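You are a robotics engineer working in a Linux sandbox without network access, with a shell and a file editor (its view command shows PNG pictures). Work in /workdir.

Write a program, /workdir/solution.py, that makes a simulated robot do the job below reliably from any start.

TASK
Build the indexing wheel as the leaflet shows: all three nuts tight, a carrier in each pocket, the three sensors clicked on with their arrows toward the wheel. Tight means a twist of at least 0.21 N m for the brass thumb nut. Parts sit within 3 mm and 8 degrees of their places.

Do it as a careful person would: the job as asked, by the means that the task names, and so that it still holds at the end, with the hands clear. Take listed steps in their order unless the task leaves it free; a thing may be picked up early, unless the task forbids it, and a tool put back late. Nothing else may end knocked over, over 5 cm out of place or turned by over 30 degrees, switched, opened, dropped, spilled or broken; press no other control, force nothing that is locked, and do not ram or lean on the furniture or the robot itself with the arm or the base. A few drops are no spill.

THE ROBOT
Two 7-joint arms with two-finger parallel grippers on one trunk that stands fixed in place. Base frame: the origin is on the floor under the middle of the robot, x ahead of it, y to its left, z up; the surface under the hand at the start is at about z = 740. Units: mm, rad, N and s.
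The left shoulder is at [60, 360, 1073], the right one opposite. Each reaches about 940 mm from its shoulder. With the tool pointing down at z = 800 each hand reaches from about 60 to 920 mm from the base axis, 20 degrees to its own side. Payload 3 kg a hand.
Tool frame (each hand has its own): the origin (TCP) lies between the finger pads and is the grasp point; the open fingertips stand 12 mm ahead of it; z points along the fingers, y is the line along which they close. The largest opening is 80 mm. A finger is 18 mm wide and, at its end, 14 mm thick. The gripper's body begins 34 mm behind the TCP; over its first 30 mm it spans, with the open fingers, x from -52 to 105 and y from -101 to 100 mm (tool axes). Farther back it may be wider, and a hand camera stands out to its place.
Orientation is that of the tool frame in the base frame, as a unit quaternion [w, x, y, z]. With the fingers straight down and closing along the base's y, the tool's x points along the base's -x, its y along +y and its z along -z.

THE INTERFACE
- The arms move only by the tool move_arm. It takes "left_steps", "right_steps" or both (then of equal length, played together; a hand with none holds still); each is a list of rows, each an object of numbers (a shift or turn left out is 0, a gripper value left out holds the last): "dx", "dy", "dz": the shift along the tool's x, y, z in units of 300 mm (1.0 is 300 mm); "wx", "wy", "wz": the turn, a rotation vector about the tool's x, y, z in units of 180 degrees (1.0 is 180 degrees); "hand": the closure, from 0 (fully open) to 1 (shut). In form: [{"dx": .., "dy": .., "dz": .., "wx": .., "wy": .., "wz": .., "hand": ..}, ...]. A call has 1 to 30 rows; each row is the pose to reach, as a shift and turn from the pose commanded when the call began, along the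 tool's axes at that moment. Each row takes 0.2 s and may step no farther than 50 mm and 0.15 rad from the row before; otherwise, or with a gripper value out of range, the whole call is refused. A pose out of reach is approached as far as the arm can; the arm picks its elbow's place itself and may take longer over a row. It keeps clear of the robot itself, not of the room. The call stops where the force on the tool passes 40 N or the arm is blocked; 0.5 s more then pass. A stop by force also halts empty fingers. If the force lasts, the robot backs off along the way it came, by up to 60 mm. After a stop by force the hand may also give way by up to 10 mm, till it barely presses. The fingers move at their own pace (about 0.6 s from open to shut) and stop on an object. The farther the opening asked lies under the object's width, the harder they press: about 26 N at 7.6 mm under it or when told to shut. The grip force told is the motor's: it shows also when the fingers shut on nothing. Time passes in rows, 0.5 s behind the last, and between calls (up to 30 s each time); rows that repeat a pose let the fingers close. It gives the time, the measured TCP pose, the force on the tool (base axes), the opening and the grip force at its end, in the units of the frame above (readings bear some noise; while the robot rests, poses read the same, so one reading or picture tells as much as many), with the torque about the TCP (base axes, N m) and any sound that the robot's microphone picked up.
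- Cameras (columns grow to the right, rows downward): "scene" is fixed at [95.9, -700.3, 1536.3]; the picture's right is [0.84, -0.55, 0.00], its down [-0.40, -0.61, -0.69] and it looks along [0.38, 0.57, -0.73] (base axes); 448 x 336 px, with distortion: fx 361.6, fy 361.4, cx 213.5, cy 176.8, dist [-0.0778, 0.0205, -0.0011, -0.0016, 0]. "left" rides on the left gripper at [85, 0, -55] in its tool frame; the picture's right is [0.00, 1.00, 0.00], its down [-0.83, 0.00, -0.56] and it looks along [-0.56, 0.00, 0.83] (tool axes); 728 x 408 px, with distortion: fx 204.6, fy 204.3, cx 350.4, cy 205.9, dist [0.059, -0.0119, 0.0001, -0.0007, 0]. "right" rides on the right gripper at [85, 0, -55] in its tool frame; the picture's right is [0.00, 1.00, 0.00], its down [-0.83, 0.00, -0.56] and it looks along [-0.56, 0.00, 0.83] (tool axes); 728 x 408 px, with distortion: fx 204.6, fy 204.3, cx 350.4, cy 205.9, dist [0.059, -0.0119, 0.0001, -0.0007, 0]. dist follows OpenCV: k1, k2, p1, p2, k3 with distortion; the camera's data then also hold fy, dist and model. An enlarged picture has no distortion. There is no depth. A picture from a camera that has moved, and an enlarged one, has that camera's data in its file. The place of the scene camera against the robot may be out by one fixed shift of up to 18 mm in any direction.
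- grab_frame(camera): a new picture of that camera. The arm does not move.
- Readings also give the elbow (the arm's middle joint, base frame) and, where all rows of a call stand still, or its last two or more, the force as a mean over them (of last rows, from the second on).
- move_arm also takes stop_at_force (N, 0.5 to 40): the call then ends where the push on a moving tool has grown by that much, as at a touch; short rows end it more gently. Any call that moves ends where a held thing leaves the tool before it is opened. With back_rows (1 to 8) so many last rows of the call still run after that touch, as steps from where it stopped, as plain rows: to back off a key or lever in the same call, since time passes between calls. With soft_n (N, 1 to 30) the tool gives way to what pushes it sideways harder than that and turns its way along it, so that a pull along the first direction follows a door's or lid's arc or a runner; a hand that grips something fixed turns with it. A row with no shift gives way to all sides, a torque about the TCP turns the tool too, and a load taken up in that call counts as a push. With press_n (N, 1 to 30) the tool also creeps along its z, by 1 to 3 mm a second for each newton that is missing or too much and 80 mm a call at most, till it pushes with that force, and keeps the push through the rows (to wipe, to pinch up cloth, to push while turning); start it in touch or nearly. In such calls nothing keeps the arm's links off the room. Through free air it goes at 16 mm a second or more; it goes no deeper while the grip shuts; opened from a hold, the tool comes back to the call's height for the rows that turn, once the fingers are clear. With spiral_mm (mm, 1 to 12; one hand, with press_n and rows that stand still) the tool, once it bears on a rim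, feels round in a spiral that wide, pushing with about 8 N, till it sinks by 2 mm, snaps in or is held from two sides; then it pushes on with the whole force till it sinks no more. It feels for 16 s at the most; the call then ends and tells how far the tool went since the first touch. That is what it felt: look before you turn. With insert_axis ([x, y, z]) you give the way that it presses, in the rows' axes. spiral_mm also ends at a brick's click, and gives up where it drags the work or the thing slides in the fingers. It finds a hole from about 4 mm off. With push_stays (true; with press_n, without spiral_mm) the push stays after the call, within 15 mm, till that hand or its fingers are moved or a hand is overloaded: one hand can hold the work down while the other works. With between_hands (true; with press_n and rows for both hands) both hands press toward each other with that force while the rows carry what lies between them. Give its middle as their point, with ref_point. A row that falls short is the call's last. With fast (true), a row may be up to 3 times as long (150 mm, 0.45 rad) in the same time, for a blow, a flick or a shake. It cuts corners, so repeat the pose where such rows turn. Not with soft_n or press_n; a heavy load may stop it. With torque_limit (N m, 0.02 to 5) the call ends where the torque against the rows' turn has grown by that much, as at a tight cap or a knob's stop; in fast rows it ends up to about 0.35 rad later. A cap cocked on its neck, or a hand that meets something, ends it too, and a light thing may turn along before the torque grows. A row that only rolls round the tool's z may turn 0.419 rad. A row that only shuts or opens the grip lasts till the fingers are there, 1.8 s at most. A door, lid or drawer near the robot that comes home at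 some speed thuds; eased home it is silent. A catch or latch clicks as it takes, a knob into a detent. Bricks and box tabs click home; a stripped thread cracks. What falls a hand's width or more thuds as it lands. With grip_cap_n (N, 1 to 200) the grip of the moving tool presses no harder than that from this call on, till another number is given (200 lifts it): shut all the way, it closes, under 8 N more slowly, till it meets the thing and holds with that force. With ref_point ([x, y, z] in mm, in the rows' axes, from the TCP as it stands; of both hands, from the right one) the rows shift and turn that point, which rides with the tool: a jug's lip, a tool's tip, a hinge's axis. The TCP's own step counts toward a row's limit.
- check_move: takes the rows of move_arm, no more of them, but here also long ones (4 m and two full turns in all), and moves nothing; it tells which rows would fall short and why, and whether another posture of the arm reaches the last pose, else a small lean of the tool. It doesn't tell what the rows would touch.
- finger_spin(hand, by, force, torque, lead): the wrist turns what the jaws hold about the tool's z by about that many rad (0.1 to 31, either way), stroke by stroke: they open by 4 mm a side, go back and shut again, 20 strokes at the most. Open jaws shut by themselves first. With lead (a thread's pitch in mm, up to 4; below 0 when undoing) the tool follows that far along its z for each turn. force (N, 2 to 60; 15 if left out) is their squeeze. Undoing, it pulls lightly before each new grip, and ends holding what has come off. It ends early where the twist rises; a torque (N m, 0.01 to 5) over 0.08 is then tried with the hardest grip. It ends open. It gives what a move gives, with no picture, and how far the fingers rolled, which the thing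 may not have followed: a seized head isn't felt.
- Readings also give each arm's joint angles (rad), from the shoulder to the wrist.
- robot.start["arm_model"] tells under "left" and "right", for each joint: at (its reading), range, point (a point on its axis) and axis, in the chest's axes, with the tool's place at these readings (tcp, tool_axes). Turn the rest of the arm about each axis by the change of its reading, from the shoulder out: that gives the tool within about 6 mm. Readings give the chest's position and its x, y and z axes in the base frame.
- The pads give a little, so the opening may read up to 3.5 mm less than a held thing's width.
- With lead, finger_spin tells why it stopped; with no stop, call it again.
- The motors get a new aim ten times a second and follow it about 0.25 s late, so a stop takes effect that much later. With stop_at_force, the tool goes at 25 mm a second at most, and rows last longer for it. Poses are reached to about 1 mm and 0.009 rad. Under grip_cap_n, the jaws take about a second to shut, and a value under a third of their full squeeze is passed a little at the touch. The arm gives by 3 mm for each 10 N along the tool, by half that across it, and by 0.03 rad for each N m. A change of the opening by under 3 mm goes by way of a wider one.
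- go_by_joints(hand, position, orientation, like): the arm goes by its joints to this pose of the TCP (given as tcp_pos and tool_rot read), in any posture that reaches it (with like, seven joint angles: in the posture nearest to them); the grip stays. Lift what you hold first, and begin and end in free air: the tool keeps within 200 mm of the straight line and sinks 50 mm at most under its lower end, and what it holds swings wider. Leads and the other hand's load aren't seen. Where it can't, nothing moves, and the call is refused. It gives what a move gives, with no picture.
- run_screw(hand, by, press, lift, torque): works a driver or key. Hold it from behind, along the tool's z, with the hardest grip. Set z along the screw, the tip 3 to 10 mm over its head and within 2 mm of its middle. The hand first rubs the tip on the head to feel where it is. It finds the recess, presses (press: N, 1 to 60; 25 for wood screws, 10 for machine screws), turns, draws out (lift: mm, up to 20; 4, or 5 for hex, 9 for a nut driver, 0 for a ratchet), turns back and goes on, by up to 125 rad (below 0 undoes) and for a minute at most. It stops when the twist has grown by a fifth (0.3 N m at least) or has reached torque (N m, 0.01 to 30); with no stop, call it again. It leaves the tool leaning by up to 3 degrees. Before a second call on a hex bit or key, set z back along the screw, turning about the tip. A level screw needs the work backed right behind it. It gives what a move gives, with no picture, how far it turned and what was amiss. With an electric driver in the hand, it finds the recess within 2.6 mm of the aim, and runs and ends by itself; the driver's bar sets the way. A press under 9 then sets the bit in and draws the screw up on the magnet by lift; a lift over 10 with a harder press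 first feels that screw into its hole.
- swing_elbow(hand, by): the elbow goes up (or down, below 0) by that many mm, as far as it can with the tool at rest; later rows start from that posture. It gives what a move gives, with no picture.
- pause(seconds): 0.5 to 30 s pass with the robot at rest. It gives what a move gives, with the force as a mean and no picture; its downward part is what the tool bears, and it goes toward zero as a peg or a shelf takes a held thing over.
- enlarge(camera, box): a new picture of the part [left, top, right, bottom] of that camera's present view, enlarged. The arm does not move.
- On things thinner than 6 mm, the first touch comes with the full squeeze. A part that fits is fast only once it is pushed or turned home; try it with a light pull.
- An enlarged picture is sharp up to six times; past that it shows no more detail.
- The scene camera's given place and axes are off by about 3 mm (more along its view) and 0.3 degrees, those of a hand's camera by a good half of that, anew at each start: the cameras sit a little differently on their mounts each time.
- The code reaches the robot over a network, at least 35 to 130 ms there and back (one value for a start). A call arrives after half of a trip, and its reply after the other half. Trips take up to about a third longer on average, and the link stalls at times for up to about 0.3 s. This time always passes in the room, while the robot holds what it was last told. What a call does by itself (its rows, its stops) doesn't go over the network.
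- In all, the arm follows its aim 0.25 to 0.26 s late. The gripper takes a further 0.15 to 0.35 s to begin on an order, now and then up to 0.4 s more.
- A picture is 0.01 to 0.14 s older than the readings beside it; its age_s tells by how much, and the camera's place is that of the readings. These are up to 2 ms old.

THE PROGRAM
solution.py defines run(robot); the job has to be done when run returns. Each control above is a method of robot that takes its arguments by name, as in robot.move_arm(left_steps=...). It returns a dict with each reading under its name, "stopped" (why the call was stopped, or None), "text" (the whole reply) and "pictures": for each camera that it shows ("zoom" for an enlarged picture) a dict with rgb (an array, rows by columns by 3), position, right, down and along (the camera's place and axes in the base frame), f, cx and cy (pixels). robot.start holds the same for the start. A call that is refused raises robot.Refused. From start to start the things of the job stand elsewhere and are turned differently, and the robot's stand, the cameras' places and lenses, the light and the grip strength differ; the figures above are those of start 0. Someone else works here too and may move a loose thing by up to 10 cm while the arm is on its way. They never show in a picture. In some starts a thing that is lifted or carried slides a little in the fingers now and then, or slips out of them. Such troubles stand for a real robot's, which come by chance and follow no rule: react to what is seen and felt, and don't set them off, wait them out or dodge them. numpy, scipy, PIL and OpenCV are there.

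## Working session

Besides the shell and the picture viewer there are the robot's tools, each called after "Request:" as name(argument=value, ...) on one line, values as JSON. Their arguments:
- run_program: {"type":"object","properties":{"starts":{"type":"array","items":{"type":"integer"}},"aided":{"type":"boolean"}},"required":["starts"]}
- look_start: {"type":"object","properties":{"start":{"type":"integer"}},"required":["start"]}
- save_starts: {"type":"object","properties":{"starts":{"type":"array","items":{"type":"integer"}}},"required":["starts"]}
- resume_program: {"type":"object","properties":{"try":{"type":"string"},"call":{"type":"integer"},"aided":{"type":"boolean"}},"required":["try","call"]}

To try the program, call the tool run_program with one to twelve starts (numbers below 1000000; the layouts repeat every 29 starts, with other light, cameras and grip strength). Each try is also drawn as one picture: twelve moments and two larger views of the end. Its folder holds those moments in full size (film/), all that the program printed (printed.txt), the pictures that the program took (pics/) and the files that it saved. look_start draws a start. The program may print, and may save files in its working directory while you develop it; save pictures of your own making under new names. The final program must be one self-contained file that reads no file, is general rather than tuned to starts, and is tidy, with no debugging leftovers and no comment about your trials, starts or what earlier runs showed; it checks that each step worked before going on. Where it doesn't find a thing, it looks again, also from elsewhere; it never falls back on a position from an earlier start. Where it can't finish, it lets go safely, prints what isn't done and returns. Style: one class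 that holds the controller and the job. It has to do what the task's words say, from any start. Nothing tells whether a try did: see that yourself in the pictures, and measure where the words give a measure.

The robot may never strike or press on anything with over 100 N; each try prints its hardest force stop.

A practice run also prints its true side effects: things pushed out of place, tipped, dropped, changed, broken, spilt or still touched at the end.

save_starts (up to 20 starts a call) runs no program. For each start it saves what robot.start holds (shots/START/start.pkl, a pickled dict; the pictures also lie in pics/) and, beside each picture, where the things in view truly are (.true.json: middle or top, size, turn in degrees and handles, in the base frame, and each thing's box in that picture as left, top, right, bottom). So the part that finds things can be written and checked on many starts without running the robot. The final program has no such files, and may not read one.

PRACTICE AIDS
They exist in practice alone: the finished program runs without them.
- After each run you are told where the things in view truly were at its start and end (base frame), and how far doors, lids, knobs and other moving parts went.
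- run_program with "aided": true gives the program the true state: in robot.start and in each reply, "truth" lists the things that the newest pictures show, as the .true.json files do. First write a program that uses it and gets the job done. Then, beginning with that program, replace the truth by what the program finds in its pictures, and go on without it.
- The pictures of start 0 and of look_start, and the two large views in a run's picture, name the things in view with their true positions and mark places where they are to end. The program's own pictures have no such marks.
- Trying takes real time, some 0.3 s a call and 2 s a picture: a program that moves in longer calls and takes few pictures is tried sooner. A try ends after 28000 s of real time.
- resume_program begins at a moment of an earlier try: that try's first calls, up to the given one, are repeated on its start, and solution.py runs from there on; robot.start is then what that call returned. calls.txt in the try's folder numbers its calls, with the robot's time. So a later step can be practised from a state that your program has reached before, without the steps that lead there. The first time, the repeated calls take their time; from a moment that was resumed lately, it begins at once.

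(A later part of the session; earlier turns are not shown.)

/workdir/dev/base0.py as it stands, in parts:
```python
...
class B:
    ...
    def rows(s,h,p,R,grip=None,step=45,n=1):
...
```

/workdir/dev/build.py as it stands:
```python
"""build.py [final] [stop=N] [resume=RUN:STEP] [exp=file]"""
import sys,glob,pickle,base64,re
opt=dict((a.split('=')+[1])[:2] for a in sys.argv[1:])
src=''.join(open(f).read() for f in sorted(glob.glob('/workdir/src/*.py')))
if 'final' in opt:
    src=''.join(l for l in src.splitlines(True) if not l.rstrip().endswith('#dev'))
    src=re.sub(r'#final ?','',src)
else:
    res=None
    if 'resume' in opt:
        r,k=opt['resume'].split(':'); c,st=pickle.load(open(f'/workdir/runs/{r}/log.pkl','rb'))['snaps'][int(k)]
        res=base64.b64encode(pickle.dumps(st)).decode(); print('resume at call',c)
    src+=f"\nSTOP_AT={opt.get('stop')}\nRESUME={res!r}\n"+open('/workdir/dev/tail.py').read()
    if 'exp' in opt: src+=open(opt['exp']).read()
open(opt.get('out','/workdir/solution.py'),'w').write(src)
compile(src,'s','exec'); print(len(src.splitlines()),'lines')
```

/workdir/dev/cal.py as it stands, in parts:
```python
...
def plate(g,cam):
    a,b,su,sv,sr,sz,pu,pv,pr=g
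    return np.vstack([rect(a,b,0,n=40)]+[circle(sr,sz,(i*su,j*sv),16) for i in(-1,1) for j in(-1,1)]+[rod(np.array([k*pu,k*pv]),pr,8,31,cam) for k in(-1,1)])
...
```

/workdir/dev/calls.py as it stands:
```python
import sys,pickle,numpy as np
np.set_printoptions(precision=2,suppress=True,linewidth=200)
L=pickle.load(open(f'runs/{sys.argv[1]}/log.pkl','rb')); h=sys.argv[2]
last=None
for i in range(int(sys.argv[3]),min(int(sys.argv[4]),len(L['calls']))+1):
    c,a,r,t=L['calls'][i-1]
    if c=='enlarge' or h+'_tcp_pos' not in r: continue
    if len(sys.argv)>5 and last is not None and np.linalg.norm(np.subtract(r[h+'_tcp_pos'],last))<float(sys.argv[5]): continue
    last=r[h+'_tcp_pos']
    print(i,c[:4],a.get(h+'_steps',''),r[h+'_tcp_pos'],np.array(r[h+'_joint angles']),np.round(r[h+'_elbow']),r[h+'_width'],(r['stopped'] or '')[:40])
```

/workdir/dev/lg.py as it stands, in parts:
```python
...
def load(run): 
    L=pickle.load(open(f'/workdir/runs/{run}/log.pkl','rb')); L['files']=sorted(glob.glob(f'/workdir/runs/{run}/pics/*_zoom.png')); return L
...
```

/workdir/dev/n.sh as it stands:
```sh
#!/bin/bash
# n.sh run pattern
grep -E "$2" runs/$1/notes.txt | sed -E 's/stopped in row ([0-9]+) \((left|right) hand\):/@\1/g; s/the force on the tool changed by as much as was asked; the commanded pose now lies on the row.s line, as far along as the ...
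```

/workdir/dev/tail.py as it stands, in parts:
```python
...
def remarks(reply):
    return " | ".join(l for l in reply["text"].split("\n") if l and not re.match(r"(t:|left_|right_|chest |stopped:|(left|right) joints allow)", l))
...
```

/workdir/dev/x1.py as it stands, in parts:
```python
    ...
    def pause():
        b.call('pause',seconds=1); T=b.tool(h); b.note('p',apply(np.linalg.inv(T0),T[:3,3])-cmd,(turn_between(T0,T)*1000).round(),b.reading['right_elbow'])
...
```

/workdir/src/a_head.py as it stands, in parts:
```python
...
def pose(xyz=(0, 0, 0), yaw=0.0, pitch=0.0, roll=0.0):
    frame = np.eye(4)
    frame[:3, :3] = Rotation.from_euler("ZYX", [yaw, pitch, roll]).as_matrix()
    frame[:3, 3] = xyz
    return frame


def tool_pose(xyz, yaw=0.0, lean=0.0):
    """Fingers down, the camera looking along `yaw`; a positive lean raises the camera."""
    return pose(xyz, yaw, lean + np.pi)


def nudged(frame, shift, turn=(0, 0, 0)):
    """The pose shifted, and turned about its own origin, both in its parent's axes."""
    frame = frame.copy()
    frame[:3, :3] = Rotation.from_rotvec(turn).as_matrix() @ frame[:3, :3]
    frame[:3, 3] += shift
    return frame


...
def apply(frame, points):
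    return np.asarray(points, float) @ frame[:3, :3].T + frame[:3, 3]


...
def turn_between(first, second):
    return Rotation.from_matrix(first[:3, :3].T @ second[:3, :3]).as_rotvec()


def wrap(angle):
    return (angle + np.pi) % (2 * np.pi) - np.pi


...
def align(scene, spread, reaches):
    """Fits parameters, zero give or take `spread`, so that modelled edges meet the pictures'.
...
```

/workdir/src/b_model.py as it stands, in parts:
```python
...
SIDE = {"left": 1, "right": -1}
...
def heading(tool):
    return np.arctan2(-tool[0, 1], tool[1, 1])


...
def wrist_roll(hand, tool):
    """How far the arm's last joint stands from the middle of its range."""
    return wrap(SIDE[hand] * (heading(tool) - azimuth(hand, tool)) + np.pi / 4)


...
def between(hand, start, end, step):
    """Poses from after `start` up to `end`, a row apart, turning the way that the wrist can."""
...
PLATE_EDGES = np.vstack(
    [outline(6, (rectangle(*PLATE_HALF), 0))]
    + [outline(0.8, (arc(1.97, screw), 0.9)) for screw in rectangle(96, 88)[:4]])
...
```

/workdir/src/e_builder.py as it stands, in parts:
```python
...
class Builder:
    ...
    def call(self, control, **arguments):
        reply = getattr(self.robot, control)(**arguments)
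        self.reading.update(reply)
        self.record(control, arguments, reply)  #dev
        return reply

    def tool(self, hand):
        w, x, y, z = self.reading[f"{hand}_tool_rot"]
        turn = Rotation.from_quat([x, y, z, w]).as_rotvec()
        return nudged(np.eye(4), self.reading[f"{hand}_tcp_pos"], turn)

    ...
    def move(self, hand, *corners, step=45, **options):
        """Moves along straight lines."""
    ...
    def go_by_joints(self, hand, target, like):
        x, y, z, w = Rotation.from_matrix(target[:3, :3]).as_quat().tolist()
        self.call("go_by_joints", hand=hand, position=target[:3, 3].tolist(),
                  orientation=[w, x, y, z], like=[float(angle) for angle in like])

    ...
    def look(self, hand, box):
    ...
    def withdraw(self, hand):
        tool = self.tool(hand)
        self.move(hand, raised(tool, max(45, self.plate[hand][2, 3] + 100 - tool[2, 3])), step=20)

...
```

View /workdir/runs/012_start0/film.png

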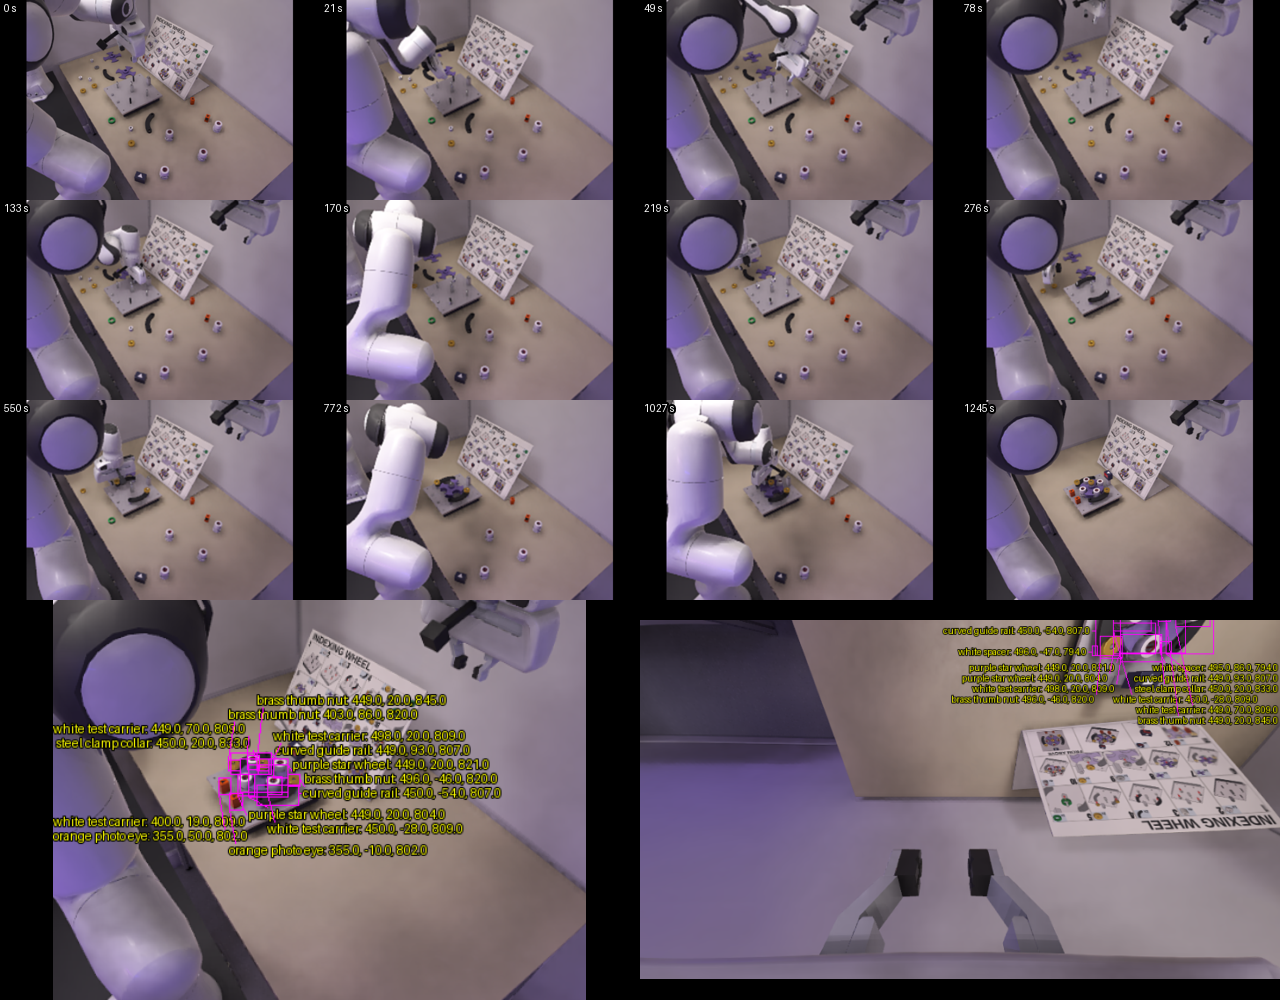

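```bash
cd /workdir && dev/n.sh 012_start0 '.' 170 | tail -45; cat runs/012_start0/printed.txt; nproc; free -g | head -2
```

```text
c417 v90 #16 above [ 0.43 -0.15 -0.09]
c419 v90 #16 lower [-0.37 -0.35 2.81] [-0.6, -0.1, -0.6] @7 TOUCH
c420 v90 #16 SPIRAL [-1.47 -0.75 -2.39] [0.1, -0.4, 5.6] the right tool went since the first touch: [-1.1, -1.1, -4.9]
c422 v91 #16 hold [ 1.18 -0.05 -0.13] [ 1.82 76.76 -0. ] 0.34
c426 v92 #16 inspect [-1.72 -0.87] -0.00 0.76
c426 v92 #17 plan sensor right 6.98 0.51 3.14
c429 v93 #17 pick sensor right [ 663.97 -303.55] [0.37 0.9 ] 1.00
c432 v93 #17 grip 17.40 17.80 [-0.34 -0.34 0.3 ]
c436 v94 #17 hold [ 0.19 0.18 -0.5 ] [-1.22 -0.13 0.57] 0.93
c437 v94 #17 above [0.19 0.23 0.59]
c439 v94 #17 lower [-0.91 -0.27 0.09] [-2.2, 0.6, -1.8] @2 TOUCH
c440 v94 #17 press [-0.91 -0.17 0.09] [-11.5, -6.9, 14.0] 
c441 v94 #17 pull [-0.91 -0.27 0.09] [-4.6, -1.6, 0.0] @5 TOUCH
c442 v94 #17 press [-0.91 -0.17 0.09] [-10.6, -7.1, 17.4] 
c444 v95 #17 hold [ 0.07 0.02 -0.14] [ 0.52 0.24 -4.89] 0.96
c448 v96 #17 inspect [-1.01 -0.01] 0.00 0.94
c448 v96 #18 relay sensor right 6.47 [ 525. -345.1] 0.30
c452 v97 #18 pick sensor right [ 680.26 -177.72] [0.24 1.15] 0.88
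c455 v97 #18 grip 17.60 17.80 [-0.9 0.47 0.48]
c457 v97 #18 above [ 0.65 0.42 -0.1 ]
c459 v97 #18 lower [ 0.05 0.42 -0. ] [-0.2, -0.5, 1.9] None
c463 v98 #18 stock 2 [('sensor', [524.0, -345.0]), ('scanner', [254.0, -378.0])]
c463 v98 #18 plan sensor right 6.32 0.79 -0.00
c466 v99 #18 pick sensor right [ 524.5 -345.26] [0.45 0.63] 0.84
c469 v99 #18 grip 17.20 17.80 [0.25 1.33 0. ]
c472 v100 #18 hold [ 1.02 0.21 -0.07] [ -2.09 37.83 -12.05] 0.83
c473 v100 #18 above [-0.25 -0.28 0.6 ]
c475 v100 #18 lower [-0.05 0.12 0.2 ] [-4.7, 2.3, 6.8] None
c476 v100 #18 press [0.05 0.22 0.1 ] [-6.7, -3.4, 18.3] 
c477 v100 #18 pull [0.05 0.12 0.1 ] [-2.7, 0.7, 2.5] 
c478 v100 #18 press [0.05 0.12 0.1 ] [-4.8, -3.9, 17.8] 
c480 v101 #18 hold [ 1.63 0.15 -0.63] [-5.65 38.87 -7.29] 0.82
c484 v102 #18 inspect [ 0.09 -0.11] -0.01 0.84
c484 v102 #19 plan scanner left 6.22 -2.47 0.00
c487 v102 #19 REMARK None left hand out of reach, approached as far as the arm can: row 20 (row 20: the arm would meet the other arm; short by 11.0 mm and 0.035 rad)
c489 v103 #19 pick scanner left [ 254.48 -378.17] [ 0.47 -0.64] 0.90
c492 v103 #19 grip 39.40 39.80 [-0.25 -0.39 0.4 ]
c496 v104 #19 hold [-0.39 0.26 -0.72] [-1.61 4.34 3.84] 0.86
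c497 v104 #19 above [ 0.16 0.18 -0.66]
c499 v104 #19 lower [ 0.06 -0.02 0.14] [0.6, 0.3, -0.5] @1 TOUCH
c500 v104 #19 press [ 0.06 -0.02 0.14] [-4.5, 1.7, 12.5] 
c501 v104 #19 pull [ 0.06 -0.02 0.14] [-0.7, 1.5, 1.0] @3 TOUCH
c502 v104 #19 press [ 0.06 -0.12 0.14] [-4.3, 4.4, 13.7] 
c504 v105 #19 hold [ 0.53 -0.03 -0.18] [ 3.5 8.99 -0.41] 1.00
c508 v106 #19 inspect [0.05 0. ] -0.00 0.84
fitted 20 sim 1245 real 2091 ['#14REMARK', '#14LOST', '#14SPIRAL', '#16SPIRAL', '#19REMARK']
2
               total        used        free      shared  buff/cache   available
Mem:               3           0           3           0           0           3
```

```bash
cd /workdir && cat > solution.py <<'EOF'
import numpy as np
from scipy.spatial.transform import Rotation
def run(robot):
    h='left'
    def yaw(r):
        w,x,y,z=r[h+'_tool_rot']; M=Rotation.from_quat([x,y,z,w]).as_matrix(); return np.arctan2(-M[0,1],M[1,1])
    y0=yaw(robot.start)
    def show(tag,r):
        print(tag,round(yaw(r)-y0,3),r[h+'_wrist_torque'],r[h+'_contact_force'],r[h+'_width'],r[h+'_finger_force'],r.get('heard'),(r['stopped'] or '')[:30])
    show('start',robot.start); print(robot.start[h+'_joint angles'])
    show('p',robot.pause(seconds=1))
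    show('grip',robot.move_arm(left_steps=[dict(hand=1)]))
    show('p',robot.pause(seconds=1))
    for i in range(14):
        r=robot.move_arm(left_steps=[dict(wz=0.02/np.pi)]*3); show('t',r)
        if abs(r[h+'_wrist_torque'][2])>0.9: break
    for i in range(22):
        show('u',robot.move_arm(left_steps=[dict(wz=-0.04/np.pi)]*3))
EOF
```

```text
(no output)
```

Request:
resume_program(try="012_start0", call=207)

```text
start 0: the program ran to its end; ended at 513 s after 39 calls; force stops 0; side effects: iw nut1 is still touched; picture: runs/013_start0/film.png
truly, at the start (base frame, mm): white spacer middle [320.0, 278.0, 748.0], turned 74.0 degrees; white spacer middle [399.0, 444.0, 748.0], turned 84.0 degrees; white spacer middle [341.0, -154.0, 748.0], turned 139.0 degrees; white spacer middle [279.0, 319.0, 748.0], turned 119.0 degrees; curved guide rail middle [430.0, -167.0, 745.0], turned 139.0 degrees; curved guide rail middle [420.0, 260.0, 745.0], turned -176.0 degrees; green thrust ring middle [291.0, -59.0, 745.0], turned 26.0 degrees; purple star wheel middle [521.0, 226.0, 748.0], turned 175.0 degrees; purple star wheel middle [526.0, 417.0, 748.0], turned 37.0 degrees; steel clamp collar middle [398.0, 365.0, 744.0], turned -117.0 degrees; white test carrier middle [457.0, -285.0, 763.0], turned 7.0 degrees; white test carrier middle [340.0, -414.0, 763.0], turned -157.0 degrees; white test carrier middle [664.0, -369.0, 763.0], turned -152.0 degrees; white test carrier middle [510.0, -437.0, 763.0], turned -42.0 degrees; brass thumb nut middle [303.0, -224.0, 748.0], turned -178.0 degrees; brass thumb nut middle [318.0, 209.0, 748.0], turned -79.0 degrees
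truly, at the end (base frame, mm): white spacer middle [496.0, -47.0, 794.0], turned 44.0 degrees; white spacer middle [496.0, 85.0, 794.0], turned 24.0 degrees; curved guide rail middle [450.0, -54.0, 807.0], turned -90.0 degrees; curved guide rail middle [450.0, 93.0, 807.0], turned 90.0 degrees; green thrust ring middle [291.0, -59.0, 745.0], turned 26.0 degrees; purple star wheel middle [521.0, 226.0, 748.0], turned 175.0 degrees; purple star wheel middle [526.0, 417.0, 748.0], turned 37.0 degrees; steel clamp collar middle [398.0, 365.0, 744.0], turned -117.0 degrees; white test carrier middle [457.0, -285.0, 763.0], turned 7.0 degrees; white test carrier middle [340.0, -414.0, 763.0], turned -157.0 degrees; white test carrier middle [664.0, -369.0, 763.0], turned -152.0 degrees; white test carrier middle [510.0, -437.0, 763.0], turned -42.0 degrees; brass thumb nut middle [303.0, -224.0, 748.0], turned -178.0 degrees; brass thumb nut middle [496.0, -47.0, 820.0], turned -107.0 degrees; brass thumb nut middle [252.0, 205.0, 748.0], turned 93.0 degrees; orange photo eye middle [664.0, -303.0, 756.0], turned 119.0 degrees
1 None the twist at the wrist rose to
[0.424, 0.534, 0.323, 2.042, -0.279, 0.599, -0.328]
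p 0.0 [0.01, -0.02, 0.01] [0.2, -0.2, -0.2] 43.5 0.0 None 
grip -0.002 [0.09, 0.09, 0.0] [0.7, 0.1, -0.2] 27.3 25.8 None 
p -0.002 [-0.11, -0.08, 0.06] [0.2, 1.4, 0.6] 27.3 26.1 None 
t -0.012 [0.07, 0.03, 0.15] [-0.2, 0.0, 0.5] 27.3 26.8 None 
t -0.032 [-0.09, -0.09, 0.28] [-2.5, 1.8, 2.8] 27.3 26.5 None 
t -0.049 [-0.09, -0.14, 0.24] [-1.2, 1.4, 0.8] 27.3 25.7 None 
t -0.07 [0.01, 0.1, 0.48] [2.0, -1.2, 0.1] 27.3 25.9 None 
t -0.088 [0.05, 0.16, 0.43] [0.9, -1.8, 0.3] 27.3 25.9 None 
t -0.113 [-0.05, -0.18, 0.33] [-0.3, -0.2, 0.2] 27.7 26.2 None 
t -0.13 [-0.06, -0.18, 0.33] [-0.1, -0.5, 0.3] 27.8 26.5 None 
t -0.15 [0.04, 0.16, 0.33] [-0.6, 0.8, 0.7] 28.0 25.6 None 
t -0.177 [0.02, 0.11, 0.46] [0.8, -1.0, -0.2] 27.9 26.4 None 
t -0.192 [0.07, 0.24, 0.3] [0.0, 0.8, 1.1] 27.9 25.7 None 
t -0.211 [-0.01, -0.09, 0.34] [0.8, -2.5, -0.1] 28.0 25.8 None 
t -0.23 [-0.1, -0.18, 0.28] [0.0, -0.4, -0.1] 28.6 26.6 None 
t -0.25 [0.01, 0.12, 0.38] [1.0, -0.7, 0.3] 28.5 26.2 None 
t -0.269 [0.05, 0.19, 0.28] [-0.1, 0.9, 1.1] 28.4 26.5 None 
u -0.245 [0.03, 0.07, 0.1] [0.3, -1.8, 0.9] 28.4 25.7 None 
u -0.198 [0.04, -0.03, 0.03] [-0.7, 1.1, 1.8] 28.0 26.6 None 
u -0.16 [0.01, 0.12, 0.12] [0.2, 1.9, 2.0] 27.9 25.7 None 
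u -0.124 [0.12, 0.06, 0.05] [2.3, -2.4, -1.1] 27.3 25.8 None 
u -0.093 [-0.01, 0.06, -0.44] [0.0, 0.3, 0.9] 27.3 26.0 None 
u -0.052 [0.19, -0.11, -0.25] [-0.6, 0.1, -0.4] 27.3 26.1 None 
u -0.012 [-0.18, 0.23, -0.21] [1.0, 1.4, 1.2] 27.3 25.8 None 
u 0.028 [0.22, -0.19, -0.25] [-0.2, 0.1, 0.5] 27.3 25.6 None 
u 0.072 [-0.05, 0.07, -0.18] [-0.3, -0.2, 0.4] 27.3 26.0 None 
u 0.117 [-0.06, -0.12, -0.12] [-0.1, 1.5, 0.6] 27.3 25.4 None 
u 0.15 [0.12, 0.03, -0.21] [0.2, -1.1, -0.7] 27.3 25.8 None 
u 0.195 [-0.15, 0.0, -0.06] [1.5, -0.9, 0.3] 27.3 25.9 None 
u 0.236 [-0.21, 0.07, -0.01] [0.5, -0.9, 0.5] 27.3 26.0 None 
u 0.273 [0.19, -0.05, -0.05] [0.8, 0.1, -0.2] 27.3 25.7 None 
u 0.317 [0.06, -0.01, -0.07] [-0.9, 0.2, -0.3] 27.3 26.1 None 
u 0.353 [-0.02, 0.03, -0.02] [-0.2, -0.1, -0.1] 27.3 26.0 None 
u 0.392 [0.28, -0.11, -0.05] [-0.6, 0.3, 0.4] 27.3 26.0 None 
u 0.437 [0.21, -0.13, -0.03] [-0.7, 0.0, -0.9] 27.3 25.7 None 
u 0.479 [0.0, 0.0, 0.0] [0.2, -0.5, -0.3] 27.3 25.8 None 
u 0.513 [0.22, -0.04, -0.01] [0.0, -0.9, -0.2] 27.3 25.7 None 
u 0.549 [0.03, -0.02, 0.02] [-0.2, -1.0, -0.3] 27.3 26.2 None 
u 0.592 [0.0, -0.03, -0.02] [-0.4, -1.1, -0.1] 27.3 26.1 None
```

```bash
cd /workdir
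cp -r src src_012
cat > dev/x2.py <<'EOF'

def EXPERIMENT(b):
    h='left'
    print([j['range'] for j in b.robot.start['arm_model'][h]['joints']] if 'joints' in b.robot.start['arm_model'][h] else b.robot.start['arm_model'][h])
    def show(t): print(t,np.round(b.reading[h+'_tcp_pos']),np.array(b.reading[h+'_joint angles']),np.round(b.reading[h+'_elbow']))
    for hh in ('right','left'):
        b.go_by_joints(hh,tool_pose((660,SIDE[hh]*350,1220)),(0.3,0.1,-0.3,1.6,0,1.45,0))
    show('park')
    def check(*poses):
        s=b.tool(h); rows=[dict(zip(("dx","dy","dz","wx","wy","wz"),np.r_[apply(np.linalg.inv(s),p[:3,3])/300,turn_between(s,p)/np.pi].tolist())) for p in poses]
        t=time.time()
        try:
            r=b.robot.check_move(left_steps=rows); print('CHECK',round(time.time()-t,1),list(r),r['text'][:700])
        except Exception as e: print('REF',e)
    check(tool_pose((500,100,900)),tool_pose((500,100,800)))
    check(tool_pose((500,100,900),-1.5),tool_pose((400,100,900),-3),tool_pose((500,100,900),-3.9),tool_pose((1100,100,800),-2),tool_pose((500,100,900)))
    check(tool_pose((500,100,900),-1.2),tool_pose((254,-378,900),-2.47),tool_pose((254,-378,770),-2.47))
    check(tool_pose((500,250,900),0,0.4),tool_pose((500,250,770),0,0.85),tool_pose((500,250,770),0,-0.5),tool_pose((500,250,770),0,-0.85),tool_pose((400,250,770),0,-0.85),tool_pose((400,250,770),0,-0.5))
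    b.move(h,tool_pose((450,20,900),-1)); show('plate')
    def swing(w):
        q=np.array(b.reading[h+'_joint angles']); q[2]+=2.4*(w-q[2]); b.go_by_joints(h,b.tool(h),q); show('swing')
    b.move(h,tool_pose((450,330,900),-1)); show('out')
    b.move(h,tool_pose((450,20,900),-1)); show('plate')
    swing(-0.6)
    b.move(h,tool_pose((450,400,900),-1)); show('out')
    b.move(h,tool_pose((450,400,830),-1)); show('down')
    b.move(h,tool_pose((450,400,900),-1),tool_pose((280,380,900),-1)); show('near')
    b.move(h,tool_pose((280,380,830),-1)); show('down')
    b.move(h,tool_pose((280,380,900),-1),tool_pose((450,20,900),-1)); show('plate')
    b.move(h,tool_pose((260,150,900),-1)); show('near in')
    b.move(h,tool_pose((367,170,1030),0,0.3)); show('scan')
    b.move(h,tool_pose((300,-230,900),-1.5)); show('cross')
EOF
python3 dev/build.py exp=dev/x2.py
```

```text
1038 lines
```

Request:
run_program(starts=[0])

```text
start 0: the program ran to its end; ended at 31 s after 18 calls; force stops 0; side effects: none; picture: runs/014_start0/film.png
truly, at the start (base frame, mm): white spacer middle [320.0, 278.0, 748.0], turned 74.0 degrees; white spacer middle [399.0, 444.0, 748.0], turned 84.0 degrees; white spacer middle [341.0, -154.0, 748.0], turned 139.0 degrees; white spacer middle [279.0, 319.0, 748.0], turned 119.0 degrees; curved guide rail middle [430.0, -167.0, 745.0], turned 139.0 degrees; curved guide rail middle [420.0, 260.0, 745.0], turned -176.0 degrees; green thrust ring middle [291.0, -59.0, 745.0], turned 26.0 degrees; purple star wheel middle [521.0, 226.0, 748.0], turned 175.0 degrees; purple star wheel middle [526.0, 417.0, 748.0], turned 37.0 degrees; steel clamp collar middle [398.0, 365.0, 744.0], turned -117.0 degrees; white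 test carrier middle [457.0, -285.0, 763.0], turned 7.0 degrees; white test carrier middle [340.0, -414.0, 763.0], turned -157.0 degrees; white test carrier middle [664.0, -369.0, 763.0], turned -152.0 degrees; white test carrier middle [510.0, -437.0, 763.0], turned -42.0 degrees; brass thumb nut middle [303.0, -224.0, 748.0], turned -178.0 degrees; brass thumb nut middle [318.0, 209.0, 748.0], turned -79.0 degrees
truly, at the end (base frame, mm): white spacer middle [399.0, 444.0, 748.0], turned 84.0 degrees; white spacer middle [341.0, -154.0, 748.0], turned 139.0 degrees; curved guide rail middle [430.0, -167.0, 745.0], turned 139.0 degrees; curved guide rail middle [420.0, 260.0, 745.0], turned -176.0 degrees; purple star wheel middle [521.0, 226.0, 748.0], turned 175.0 degrees; purple star wheel middle [526.0, 417.0, 748.0], turned 37.0 degrees; steel clamp collar middle [398.0, 365.0, 744.0], turned -117.0 degrees; white test carrier middle [457.0, -285.0, 763.0], turned 7.0 degrees; white test carrier middle [340.0, -414.0, 763.0], turned -157.0 degrees; white test carrier middle [664.0, -369.0, 763.0], turned -152.0 degrees; white test carrier middle [510.0, -437.0, 763.0], turned -42.0 degrees; brass thumb nut middle [303.0, -224.0, 748.0], turned -178.0 degrees; orange photo eye middle [664.0, -303.0, 756.0], turned 119.0 degrees; orange photo eye middle [680.0, -178.0, 756.0], turned -30.0 degrees; barcode reader head middle [255.0, -378.0, 756.0], turned 128.0 degrees; wheel drive base middle [450.0, 20.0, 796.0], turned -90.0 degrees
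65], 'range': [[-2.86234, 2.86234], [-1.72788, 1.72788], [-2.86234, 2.86234], [0.10472, 3.03687], [-2.86234, 2.86234], [-0.57596, 3.12414], [-3.64774, 2.07694]], 'point': [[60.0, 360.0, 0.0], [60.0, 360.0, 0.0], [-25.1, 369.9, 304.2], [52.6, 353.0, 326.4], [428.2, 276.2, 241.4], [428.2, 276.2, 241.4], [514.5, 259.1, 134.4]], 'axis': [[0.0, 0.0, -1.0], [0.1159, 0.9933, 0.0], [0.2692, -0.0314, -0.9626], [0.2058, 0.9783, 0.0256], [-0.8917, 0.1767, 0.4167], [0.1944, 0.9809, 0.0], [0.0001, 0.0, 1.0]], 'slides': [False, False, False, False, False, False, False], 'tcp': [514.5, 259.1, 34.4], 'tool_axes': [[-1.0, -0.0001, 0.0001], [-0.0001, 1.0, 0.0], [-0.0001, 0.0, -1.0]]}
park [ 660.  350. 1220.] [ 0.25  0.14 -0.26  1.52  0.04  1.5  -0.01] [ 180.  349. 1374.]
CHECK 0.2 ['stopped', 'text', 'every row is in reach', 'pictures'] every row is in reach
CHECK 1.8 ['stopped', 'text', 'left hand would fall short', 'pictures'] left hand would fall short: row 4, 5 (row 4: the arm is stretched; short by 283.0 mm and 2.042 rad; another posture of the arm reaches the last pose)
CHECK 0.8 ['stopped', 'text', 'every row is in reach', 'pictures'] every row is in reach
CHECK 0.7 ['stopped', 'text', 'left hand would fall short', 'pictures'] left hand would fall short: row 5 (row 5: the arm would meet the robot's body; short by 20.0 mm and 0.0 rad; another posture of the arm reaches the last pose)
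plate [453.  21. 897.] [ 0.59  0.19  0.12  2.33 -0.06  0.63 -0.24] [ 170.  274. 1370.]
out [449. 329. 899.] [ 0.24 -0.14 -0.17  2.75 -0.04  0.52 -0.89] [ 101.  365. 1397.]
plate [451.  21. 899.] [ 0.62  0.18  0.09  2.33 -0.02  0.63 -0.27] [ 169.  274. 1373.]
swing [451.  22. 899.] [ 1.17  0.2  -0.45  2.33  0.16  0.63 -0.4 ] [ 147.  251. 1368.]
out [450. 399. 900.] [ 0.72 -0.2  -0.87  2.74 -0.3   0.55 -0.89] [  91.  413. 1395.]
down [449. 401. 830.] [ 0.81  0.15 -0.83  2.74  0.36  0.32 -1.36] [ 174.  328. 1376.]
near [430. 396. 900.] [ 0.59 -0.25 -0.76  2.8  -0.35  0.55 -0.85] [  75.  418. 1392.]
down [280. 380. 831.] [ 0.61 -0.19 -0.78  2.98 -0.22  0.76 -0.93] [  93.  409. 1395.]
plate [279. 379. 855.] [ 0.55 -0.32 -0.74  2.98 -0.3   0.88 -0.87] [  53.  430. 1393.]
near in [260. 152. 899.] [ 0.93 -0.41 -0.15  2.99 -0.1   0.68 -0.13] [  40.  407. 1395.]
scan [ 366.  170. 1031.] [ 0.7  -0.38 -0.21  2.53  0.07  1.24  0.48] [  38.  402. 1394.]
cross [ 301. -230.  899.] [ 1.07  0.48  0.12  1.87 -0.08  0.81 -0.26] [ 156.  164. 1315.]
fitted 0 sim 31 real 23 ['#0REMARK', '#0REMARK', '#0REMARK']
```

```bash
cd /workdir && dev/n.sh 014_start0 . 300; python3 - <<'EOF'
import pickle,glob,numpy as np
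for d in sorted(glob.glob('runs/012_*')):
    L=pickle.load(open(d+'/log.pkl','rb'))
    R=[(r['left_elbow'][1],r['left_elbow'][0],r['left_joint angles'][:3],r['left_tcp_pos'],i) for i,(c,a,r,t) in enumerate(L['calls']) if 'left_elbow' in r]
    a=max([x for x in R if x[2][1]<0]); b=max([x for x in R if x[2][1]>0])
    print(d[9:],a,'|',b)
EOF
```

```text
c9 v-1 #0 REMARK @4 the arm was blocked (forearm on something outside) the left forearm leant on something, up to 63 N | stops so far: 1 | @4 the arm was blocked (forearm on something outside)
c11 v-1 #0 REMARK @3 the arm was blocked the left forearm leant on something, up to 20 N | stops so far: 2 | @3 the arm was blocked
c12 v-1 #0 REMARK None the left forearm leant on something, up to 24 N | stops so far: 2
start0 (369.0, -38.2, [0.25, -0.553, 0.213], [320.7, 200.8, 1024.8], 71) | (393.3, 237.3, [-0.19, 0.328, 0.0], [399.5, 444.6, 755.1], 79)
start1 (364.2, -43.1, [0.243, -0.555, 0.222], [320.4, 199.4, 1024.2], 71) | (398.2, 257.9, [-0.576, 0.515, 1.108], [403.7, 86.7, 828.4], 224)
start10 (360.7, 142.1, [-0.089, -0.003, 0.108], [620.2, 348.4, 1219.8], 130) | (349.1, 205.0, [-0.091, 0.206, 0.295], [453.6, 257.6, 809.6], 149)
start12 (406.9, 71.6, [0.675, -0.272, -0.586], [418.8, 324.1, 960.4], 332) | (387.4, 222.8, [-0.075, 0.279, -0.161], [491.9, 475.8, 806.8], 223)
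start2 (410.0, 71.6, [0.649, -0.276, -0.607], [419.9, 341.7, 959.3], 350) | (389.6, 270.8, [-0.194, 0.443, 0.138], [608.5, 384.8, 816.6], 257)
start20 (362.0, 141.4, [0.014, -0.003, 0.005], [620.3, 350.2, 1220.0], 29) | (345.2, 343.5, [0.038, 0.801, 0.037], [758.3, 314.6, 1026.4], 61)
start21 (359.4, 142.1, [0.141, -0.003, -0.12], [620.6, 348.6, 1219.9], 98) | (384.0, 249.3, [-0.106, 0.367, -0.04], [437.5, 438.2, 754.4], 77)
start26 (393.3, 133.7, [-0.716, -0.005, 0.3], [328.9, 479.7, 810.1], 246) | (430.3, 175.7, [-0.529, 0.171, -0.016], [329.7, 480.8, 777.7], 248)
start3 (360.5, 142.6, [-0.199, -0.002, 0.215], [619.8, 350.6, 1220.1], 325) | (422.5, 254.1, [-0.731, 0.646, 1.607], [501.0, 17.7, 1059.5], 324)
start4 (363.0, 138.0, [-0.066, -0.003, 0.082], [619.6, 350.8, 1220.2], 411) | (384.7, 262.0, [-0.452, 0.503, 0.976], [452.1, 85.6, 831.9], 224)
start5 (376.0, 135.0, [0.049, -0.014, -0.244], [346.0, 415.4, 810.7], 293) | (390.7, 232.7, [-0.239, 0.302, 0.14], [347.3, 416.7, 753.0], 297)
start7 (361.5, 137.9, [0.061, -0.003, -0.044], [620.0, 350.4, 1219.8], 111) | (418.1, 225.3, [-0.504, 0.321, 0.356], [569.6, 424.1, 843.9], 245)
```

```bash
cd /workdir && python3 - <<'EOF'
import pickle,glob,numpy as np
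np.set_printoptions(precision=2,suppress=True,linewidth=200)
for s in (1,3,12):
    L=pickle.load(open(f'runs/012_start{s}/log.pkl','rb'))
    for i,(c,a,r,t) in enumerate(L['calls']):
        if c=='finger_spin':
            h=a['hand']; p=L['calls'][i-1][2]
            print(s,i,h[0],np.array(p[h+'_joint angles'])[[0,2,6]],np.array(r[h+'_joint angles'])[[0,1,2,6]],round(r[h+'_elbow'][1]),np.subtract(r[h+'_tcp_pos'],p[h+'_tcp_pos']),t[15:90])
EOF
```

```text
1 200 r [ 0.13  0.47 -0.95] [ 1.32  0.48 -0.67  2.08] -175 [-0.3  0.3 -2.4]  19.373 | strokes: 7
1 202 r [ 1.35 -0.69  2.05] [ 1.33  0.5  -0.67  2.07] -174 [-0.9  0.2 -3.7]  15.708 | strokes: 6
1 204 r [ 1.36 -0.7   2.06] [ 0.79  0.38 -0.16  0.19] -232 [-0.8 -0.5  0.8]  7.173 | strokes: 5
1 221 l [ 0.24  0.4  -0.49] [-0.5   0.41  1.05 -3.58] 378 [ 0.4 -0.7 -1.9]  19.199 | strokes: 7
1 223 l [-0.53  1.08 -3.54] [-0.53  0.45  1.08 -3.54] 386 [-0.4 -0.6  0.2]  15.708 | strokes: 6
1 225 l [-0.58  1.11 -3.51] [-0.05  0.25  0.65 -1.14] 316 [-0.5 -0.6  0.2]  4.608 | strokes: 4
1 319 r [ 0.38  0.39 -0.45] [ 1.42  0.4  -0.64  2.07] -184 [-0.4 -0.3 -2.8]  18.675 | strokes: 7
1 321 r [ 1.43 -0.65  2.09] [ 1.46  0.42 -0.67  2.08] -178 [-1.4 -0.6 -3.3]  15.708 | strokes: 6
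1 323 r [ 1.49 -0.7   2.06] [ 0.86  0.33 -0.08 -0.23] -227 [-1.1 -1.3 -2. ]  6.807 | strokes: 5
3 201 r [ 0.83 -0.25 -0.88] [ 1.15  0.55 -0.57  2.07] -172 [-0.1 -1.5 -2.5]  18.85 | strokes: 7
3 203 r [ 1.18 -0.6   2.05] [ 1.14  0.55 -0.56  2.07] -172 [-0.2 -2.  -2.6]  15.708 | strokes: 6
3 205 r [ 1.18 -0.59  2.05] [ 1.09  0.53 -0.51  2.07] -180 [-0.4 -4.3  1. ]  15.708 | strokes: 6
3 207 r [ 1.12 -0.54  2.07] [ 0.57  0.51 -0.04 -0.02] -240 [ 25.2 -10.8   0.4]  1.518 | strokes: 2
3 224 l [ 0.1   0.46 -0.52] [-0.48  0.52  1.   -3.46] 385 [-0.4  0.6 -2.7]  19.024 | strokes: 7
3 226 l [-0.49  1.   -3.47] [-0.48  0.54  1.   -3.47] 393 [-0.2 -0.8 -1.8]  15.708 | strokes: 6
3 228 l [-0.48  1.   -3.47] [ 0.15  0.3   0.42 -0.47] 303 [-0.1 -1.1  0.1]  3.875 | strokes: 4
3 318 l [ 0.37  0.29 -0.54] [-0.29  0.51  0.95 -3.58] 349 [-0.6  1.1  1.2]  19.024 | strokes: 7
3 320 l [-0.27  0.94 -3.56] [-0.27  0.52  0.94 -3.56] 348 [0.7 0.2 0.3]  0.0 | strokes: 0
12 195 l [ 0.24  0.46 -0.49] [ 0.05  0.98  0.74 -3.33] 291 [-0.2  0.3 -3.2]  18.675 | strokes: 7
12 197 l [ 0.05  0.74 -3.33] [ 0.06  0.97  0.72 -3.34] 287 [-1.   2.4 -3.3]  15.708 | strokes: 6
12 199 l [ 0.07  0.72 -3.35] [ 0.48  0.81  0.16 -0.25] 215 [-0.8  1.6  0. ]  3.875 | strokes: 4
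12 214 l [ 0.28  0.21 -0.65] [-0.36  0.65  0.85 -3.4 ] 386 [-0.2  0.3 -3. ]  18.85 | strokes: 7
12 216 l [-0.36  0.85 -3.4 ] [-0.36  0.68  0.87 -3.39] 382 [-0.2  0.1 -2.4]  15.708 | strokes: 6
12 218 l [-0.37  0.87 -3.4 ] [ 0.24  0.45  0.25 -0.22] 291 [-1.   0.   0.3]  3.752 | strokes: 4
```

```bash
cd /workdir && dev/n.sh 012_start3 '#(6|7|12) ' 230; python3 dev/calls.py 012_start3 right 200 212
```

```text
c190 v46 #6 plan nut right 8.24 1.55 1.31
c193 v47 #6 pick nut right [ 299.12 -185.35] [-0.28 0.41] 0.98
c196 v47 #6 grip 29.00 29 [ 0.56 0.74 -0.3 ]
c199 v48 #6 hold [0.75 0.11 0.08] [ 4.09 2.67 13.03] 0.92
c200 v48 #6 above [-0.87 0.77 0.27]
c201 v48 #6 lower [-0.57 -0.43 8.57] [0.1, -1.9, 0.4] @7 TOUCH
c202 v48 #6 spin 8.57 [-0.67 -1.93 6.07] None fingers rolled: 18.85 | strokes: 7 
c204 v48 #6 spin 4.82 [-0.87 -2.23 2.17] None fingers rolled: 15.708 | strokes: 6 
c206 v48 #6 spin 1.69 [-1.07 -3.83 3.27] None fingers rolled: 15.708 | strokes: 6 
c208 v48 #6 spin 0 [ 24.63 -10.43 0.47] the grip shut on nothing fingers rolled: 1.518 | strokes: 2 
c211 v49 #6 inspect [-0.35 0.4 ] 0.01 0.08
c211 v49 #7 plan nut left 9.01 -0.58 -1.31
c216 v50 #7 pick nut left [510.88 376.5 ] [0.93 0.04] 0.87
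c219 v50 #7 grip 29.10 29 [0.29 0.46 0.2 ]
c222 v51 #7 hold [ 0.85 0.25 -0.8 ] [-10.7 7.98 -29.68] 0.94
c223 v51 #7 above [ 0.17 -0.5 0.06]
c224 v51 #7 lower [ 0.17 -0.9 8.76] [-0.1, 0.0, -0.8] @7 TOUCH
c225 v51 #7 spin 8.76 [-0.23 -0.3 6.06] None fingers rolled: 19.024 | strokes: 7 
c227 v51 #7 spin 4.98 [-0.23 -0.5 3.36] None fingers rolled: 15.708 | strokes: 6 
c229 v51 #7 spin 1.85 [-0.33 -0.6 2.46] the twist at the wrist rose to the torque asked for fingers rolled: 3.875 | strokes: 4 
c232 v52 #7 inspect [-0.11 -2. ] -0.16 0.82
c307 v68 #12 plan nut left 10.10 -0.52 -1.31
c310 v69 #12 pick nut left [662.28 407.62] [0.64 0.5 ] 0.95
c313 v69 #12 grip 29.30 29 [ 1.18 -0.21 0.1 ]
c316 v70 #12 hold [ 0.3 0.06 -0.86] [ 19.78 -4.51 -15.65] 0.97
c317 v70 #12 above [-1.19 0.06 16.84]
c318 v70 #12 lower [ 0.21 0.86 33.54] [-0.1, 0.1, 0.3] @4 TOUCH
c319 v70 #12 spin 33.54 [-0.39 1.96 34.74] None fingers rolled: 19.024 | strokes: 7 
c321 v70 #12 spin 29.76 [ 0.01 -0.34 29.64] the jaws are shut, and hold nothing fingers rolled: 0.0 | strokes: 0 
c324 v71 #12 inspect [ 0.19 -0.18] 0.08 0.34
200 move 3 [546.1, -44.1, 844.1] [ 0.83  0.45 -0.25  2.11  0.2   0.6  -0.88] [ 215. -218. 1323.] 29.0 
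201 move 7 [546.4, -45.3, 835.9] [ 0.83  0.47 -0.25  2.11  0.2   0.58 -0.88] [ 218. -215. 1317.] 29.0 stopped in row 7 (right hand): the force
202 fing  [546.3, -46.8, 833.4] [ 1.15  0.55 -0.57  2.09  0.49  0.64  2.07] [ 193. -172. 1303.] 45.6 
203 move 2 [546.3, -45.1, 832.1] [ 1.18  0.56 -0.6   2.08  0.53  0.65  2.05] [ 188. -168. 1305.] 45.6 
204 fing  [546.1, -47.1, 829.5] [ 1.14  0.55 -0.56  2.09  0.5   0.63  2.07] [ 194. -172. 1306.] 45.6 
205 move 2 [546.3, -44.4, 829.6] [ 1.18  0.57 -0.59  2.08  0.53  0.64  2.05] [ 190. -166. 1301.] 45.6 
206 fing  [545.9, -48.7, 830.6] [ 1.09  0.53 -0.51  2.1   0.47  0.61  2.07] [ 198. -180. 1310.] 45.6 
207 move 3 [546.4, -44.5, 827.4] [ 1.12  0.56 -0.54  2.09  0.48  0.62  2.07] [ 196. -175. 1302.] 45.6 
208 fing  [571.6, -55.3, 827.8] [ 0.57  0.51 -0.04  2.05  0.02  0.58 -0.02] [ 248. -240. 1312.] 0.0 the grip shut on nothing
209 move 3 [571.6, -55.4, 885.6] [ 0.57  0.39 -0.04  2.05  0.01  0.69 -0.02] [ 225. -255. 1331.] 0.0 
210 paus  [572.0, -55.6, 885.8] [ 0.57  0.39 -0.04  2.05  0.01  0.69 -0.02] [ 225. -255. 1331.] 0.0 
212 move 4 [569.1, -55.0, 1058.0] [ 0.56  0.14 -0.02  1.92 -0.01  1.07 -0.01] [ 170. -293. 1378.] 0.0 
```

```bash
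cd /workdir && cat > dev/x3.py <<'EOF'

def EXPERIMENT(b):
    h='right'
    T0=b.tool(h); C=np.array([546.97,-44.87]); aim=[T0]
    def play(poses,opening=None,**o):
        s=aim[0]; rows=[dict(zip(("dx","dy","dz","wx","wy","wz"),np.round(np.r_[apply(np.linalg.inv(s),p[:3,3])/300,turn_between(s,p)/np.pi],7).tolist())) for p in poses]
        if opening is not None: rows[0]['hand']=1-opening/80
        r=b.call('move_arm',**{h+'_steps':rows},**o); tool=b.tool(h); t=poses[-1]
        if r['stopped']: aim[0]=tool
        else:
            aim[0]=nudged(t,(tool[:3,3]-t[:3,3])*((0,0,1) if 'press_n' in o else .25))@nudged(np.eye(4),(0,0,0),.2*turn_between(t,tool))
        return r
    def show(tag,r):
        T=b.tool(h); print(tag,round(r['t']),T[:3,3]-(*C,T0[2,3]),round(wrist_roll(h,T),2),r[h+'_contact_force'],r[h+'_wrist_torque'][2],r[h+'_width'],r[h+'_joint angles'][0],remarks(r)[:150])
    y0=heading(T0); span=np.pi
    for i in range(17):
        play([aim[0]],40)
        start=tool_pose((*C,aim[0][2,3]),y0+np.pi/2)
        play(between(h,aim[0],start,5))
        r=play([aim[0]],0); 
        z=b.tool(h)[:3,3]-(*C,T0[2,3])
        r=play([aim[0]@pose(yaw=span*k/8) for k in range(1,9)],press_n=3,torque_limit=0.3); show(f'{i} {z} {r[h+"_width"]}',r)
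        if r['stopped']: break
    tw=[]
    for i in range(11):
        r=play([aim[0]@pose(yaw=.05)]); tw.append(r[h+'_wrist_torque'][2])
    print(tw); show('end',r)
    play([aim[0]],40); b.withdraw(h)
    v=b.look(h,(0,0,728,408)); P=b.plate[h]
    x,share=align(lambda x:[(v,apply(nudged(P,(x[0],x[1],0),(0,0,x[2])),PLATE_EDGES))],(3,3,.03),(6,4,3,2,1.5)); print('plate',x*(1,1,1000),share)
EOF
python3 dev/build.py exp=dev/x3.py resume=012_start3:6
```

```text
resume at call 190
1036 lines
```

Request:
resume_program(try="012_start3", call=201)

```text
start 3: the program ran to its end; ended at 393 s after 38 calls; force stops 1, the hardest at 40 N; side effects: iw rail0 is still touched; picture: runs/015_start3/film.png
truly, at the start (base frame, mm): white spacer middle [421.0, -364.0, 748.0], turned 116.0 degrees; white spacer middle [305.0, 175.0, 748.0], turned -16.0 degrees; white spacer middle [441.0, -236.0, 748.0], turned 141.0 degrees; white spacer middle [300.0, 112.0, 748.0], turned 164.0 degrees; curved guide rail middle [429.0, -166.0, 745.0], turned 67.0 degrees; curved guide rail middle [403.0, 228.0, 745.0], turned 120.0 degrees; green thrust ring middle [334.0, 13.0, 745.0], turned 117.0 degrees; purple star wheel middle [593.0, 223.0, 748.0], turned -75.0 degrees; purple star wheel middle [376.0, 384.0, 748.0], turned 61.0 degrees; steel clamp collar middle [563.0, 388.0, 744.0], turned 110.0 degrees; white test carrier middle [301.0, -260.0, 763.0], turned -159.0 degrees; white test carrier middle [698.0, -289.0, 763.0], turned -139.0 degrees; white test carrier middle [376.0, -270.0, 763.0], turned 12.0 degrees; white test carrier middle [552.0, -239.0, 763.0], turned -19.0 degrees; brass thumb nut middle [299.0, -185.0, 748.0], turned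 37.0 degrees; brass thumb nut middle [511.0, 377.0, 748.0], turned -170.0 degrees
truly, at the end (base frame, mm): white spacer middle [550.0, -53.0, 794.0], turned 129.0 degrees; white spacer middle [549.0, 80.0, 794.0], turned 45.0 degrees; white spacer middle [458.0, 79.0, 794.0], turned 172.0 degrees; white spacer middle [458.0, -53.0, 794.0], turned 164.0 degrees; curved guide rail middle [503.0, -61.0, 807.0], turned -90.0 degrees; curved guide rail middle [503.0, 86.0, 807.0], turned 90.0 degrees; green thrust ring middle [334.0, 13.0, 745.0], turned 117.0 degrees; purple star wheel middle [593.0, 223.0, 748.0], turned -75.0 degrees; purple star wheel middle [376.0, 384.0, 748.0], turned 61.0 degrees; steel clamp collar middle [563.0, 388.0, 744.0], turned 110.0 degrees; white test carrier middle [301.0, -260.0, 763.0], turned -159.0 degrees; white test carrier middle [698.0, -289.0, 763.0], turned -139.0 degrees; white test carrier middle [376.0, -270.0, 763.0], turned 12.0 degrees; white test carrier middle [552.0, -239.0, 763.0], turned -19.0 degrees; brass thumb nut middle [550.0, -53.0, 823.0], turned -173.0 degrees; brass thumb nut middle [511.0, 377.0, 748.0], turned -170.0 degrees
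0 [-0.27 -1.83 -0.4 ] 29.1 300 [-0.97 -1.93 -1.1 ] 1.61 [-0.4, -3.8, 1.5] -0.02 29.1 1.028 
1 [ 0.13 -1.73 -1.8 ] 29.3 311 [-0.77 -1.43 -2.4 ] 1.62 [-6.2, -7.2, 2.6] 0.01 29.3 0.963 
2 [-0.37 -1.73 -3.7 ] 29.4 323 [-0.37 -1.63 -4.2 ] 1.62 [-1.9, -7.8, 1.6] 0.03 29.4 0.902 
3 [-0.77 -1.13 -5.  ] 29.5 334 [ 0.63 -1.53 -5.8 ] 1.62 [-1.6, -8.1, 2.2] 0.01 29.5 0.845 
4 [-0.17 -0.83 -6.9 ] 29.1 346 [ 0.53 -1.23 -7.6 ] 1.62 [-0.1, -6.9, 4.3] -0.04 29.1 0.796 
5 [-0.57 -0.33 -8.3 ] 29.2 358 [ 1.43 -0.93 -8.8 ] 1.61 [1.6, -7.3, 3.1] 0.01 29.2 0.754 
6 [-1.27 -0.43 -9.7 ] 29.0 369 [  2.03  -1.23 -10.3 ] 1.61 [5.9, -6.4, 2.1] 0.0 29.0 0.728 
7 [ -0.47  -0.63 -11.5 ] 29.6 380 [  1.63  -1.13 -12.  ] 1.62 [5.3, -4.1, 1.3] -0.03 29.6 0.679 
8 [ -7.77  14.27 -11.6 ] 0.0 391 [ -6.57  12.27 -11.6 ] 2.48 [-2.3, 2.9, 1.1] 0.02 0.0 0.826 stops so far: 1, the hardest at 40 N

    reply = getattr(self.robot, control)(**arguments)
           ~~~~~~~~~~~~^^
Refused: the rows must be a list of 1 to 30 entries

fitted 6 sim 393 real 159 ['#6REMARK', '#6CRASH']
```

```bash
cd /workdir && python3 - <<'EOF'
s=open('dev/x3.py').read()
s=s.replace("[546.97,-44.87]","[546.46,-46.35]")
a=s.index("    for i in range(17):"); e=s.index("    tw=[]")
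s=s[:a]+'''    for i in range(17):
        play([aim[0]],40)
        back=wrap(heading(aim[0])-y0)-np.pi/2
        play([aim[0]@pose(yaw=back*k/8) for k in range(1,9)])
        play([tool_pose((*C,T0[2,3]-min(7.5,i*.625)),y0+np.pi/2)])
        r=play([aim[0]],0); 
        z=b.tool(h)[:3,3]-(*C,T0[2,3])
        r=play([aim[0]@pose(yaw=span*k/8) for k in range(1,9)],torque_limit=0.3); show(f'{i} {z} {r[h+"_width"]}',r)
        if r['stopped']: break
'''+s[e:]
open('dev/x3.py','w').write(s)
EOF
python3 dev/build.py exp=dev/x3.py resume=012_start3:6
```

```text
resume at call 190
1037 lines
```

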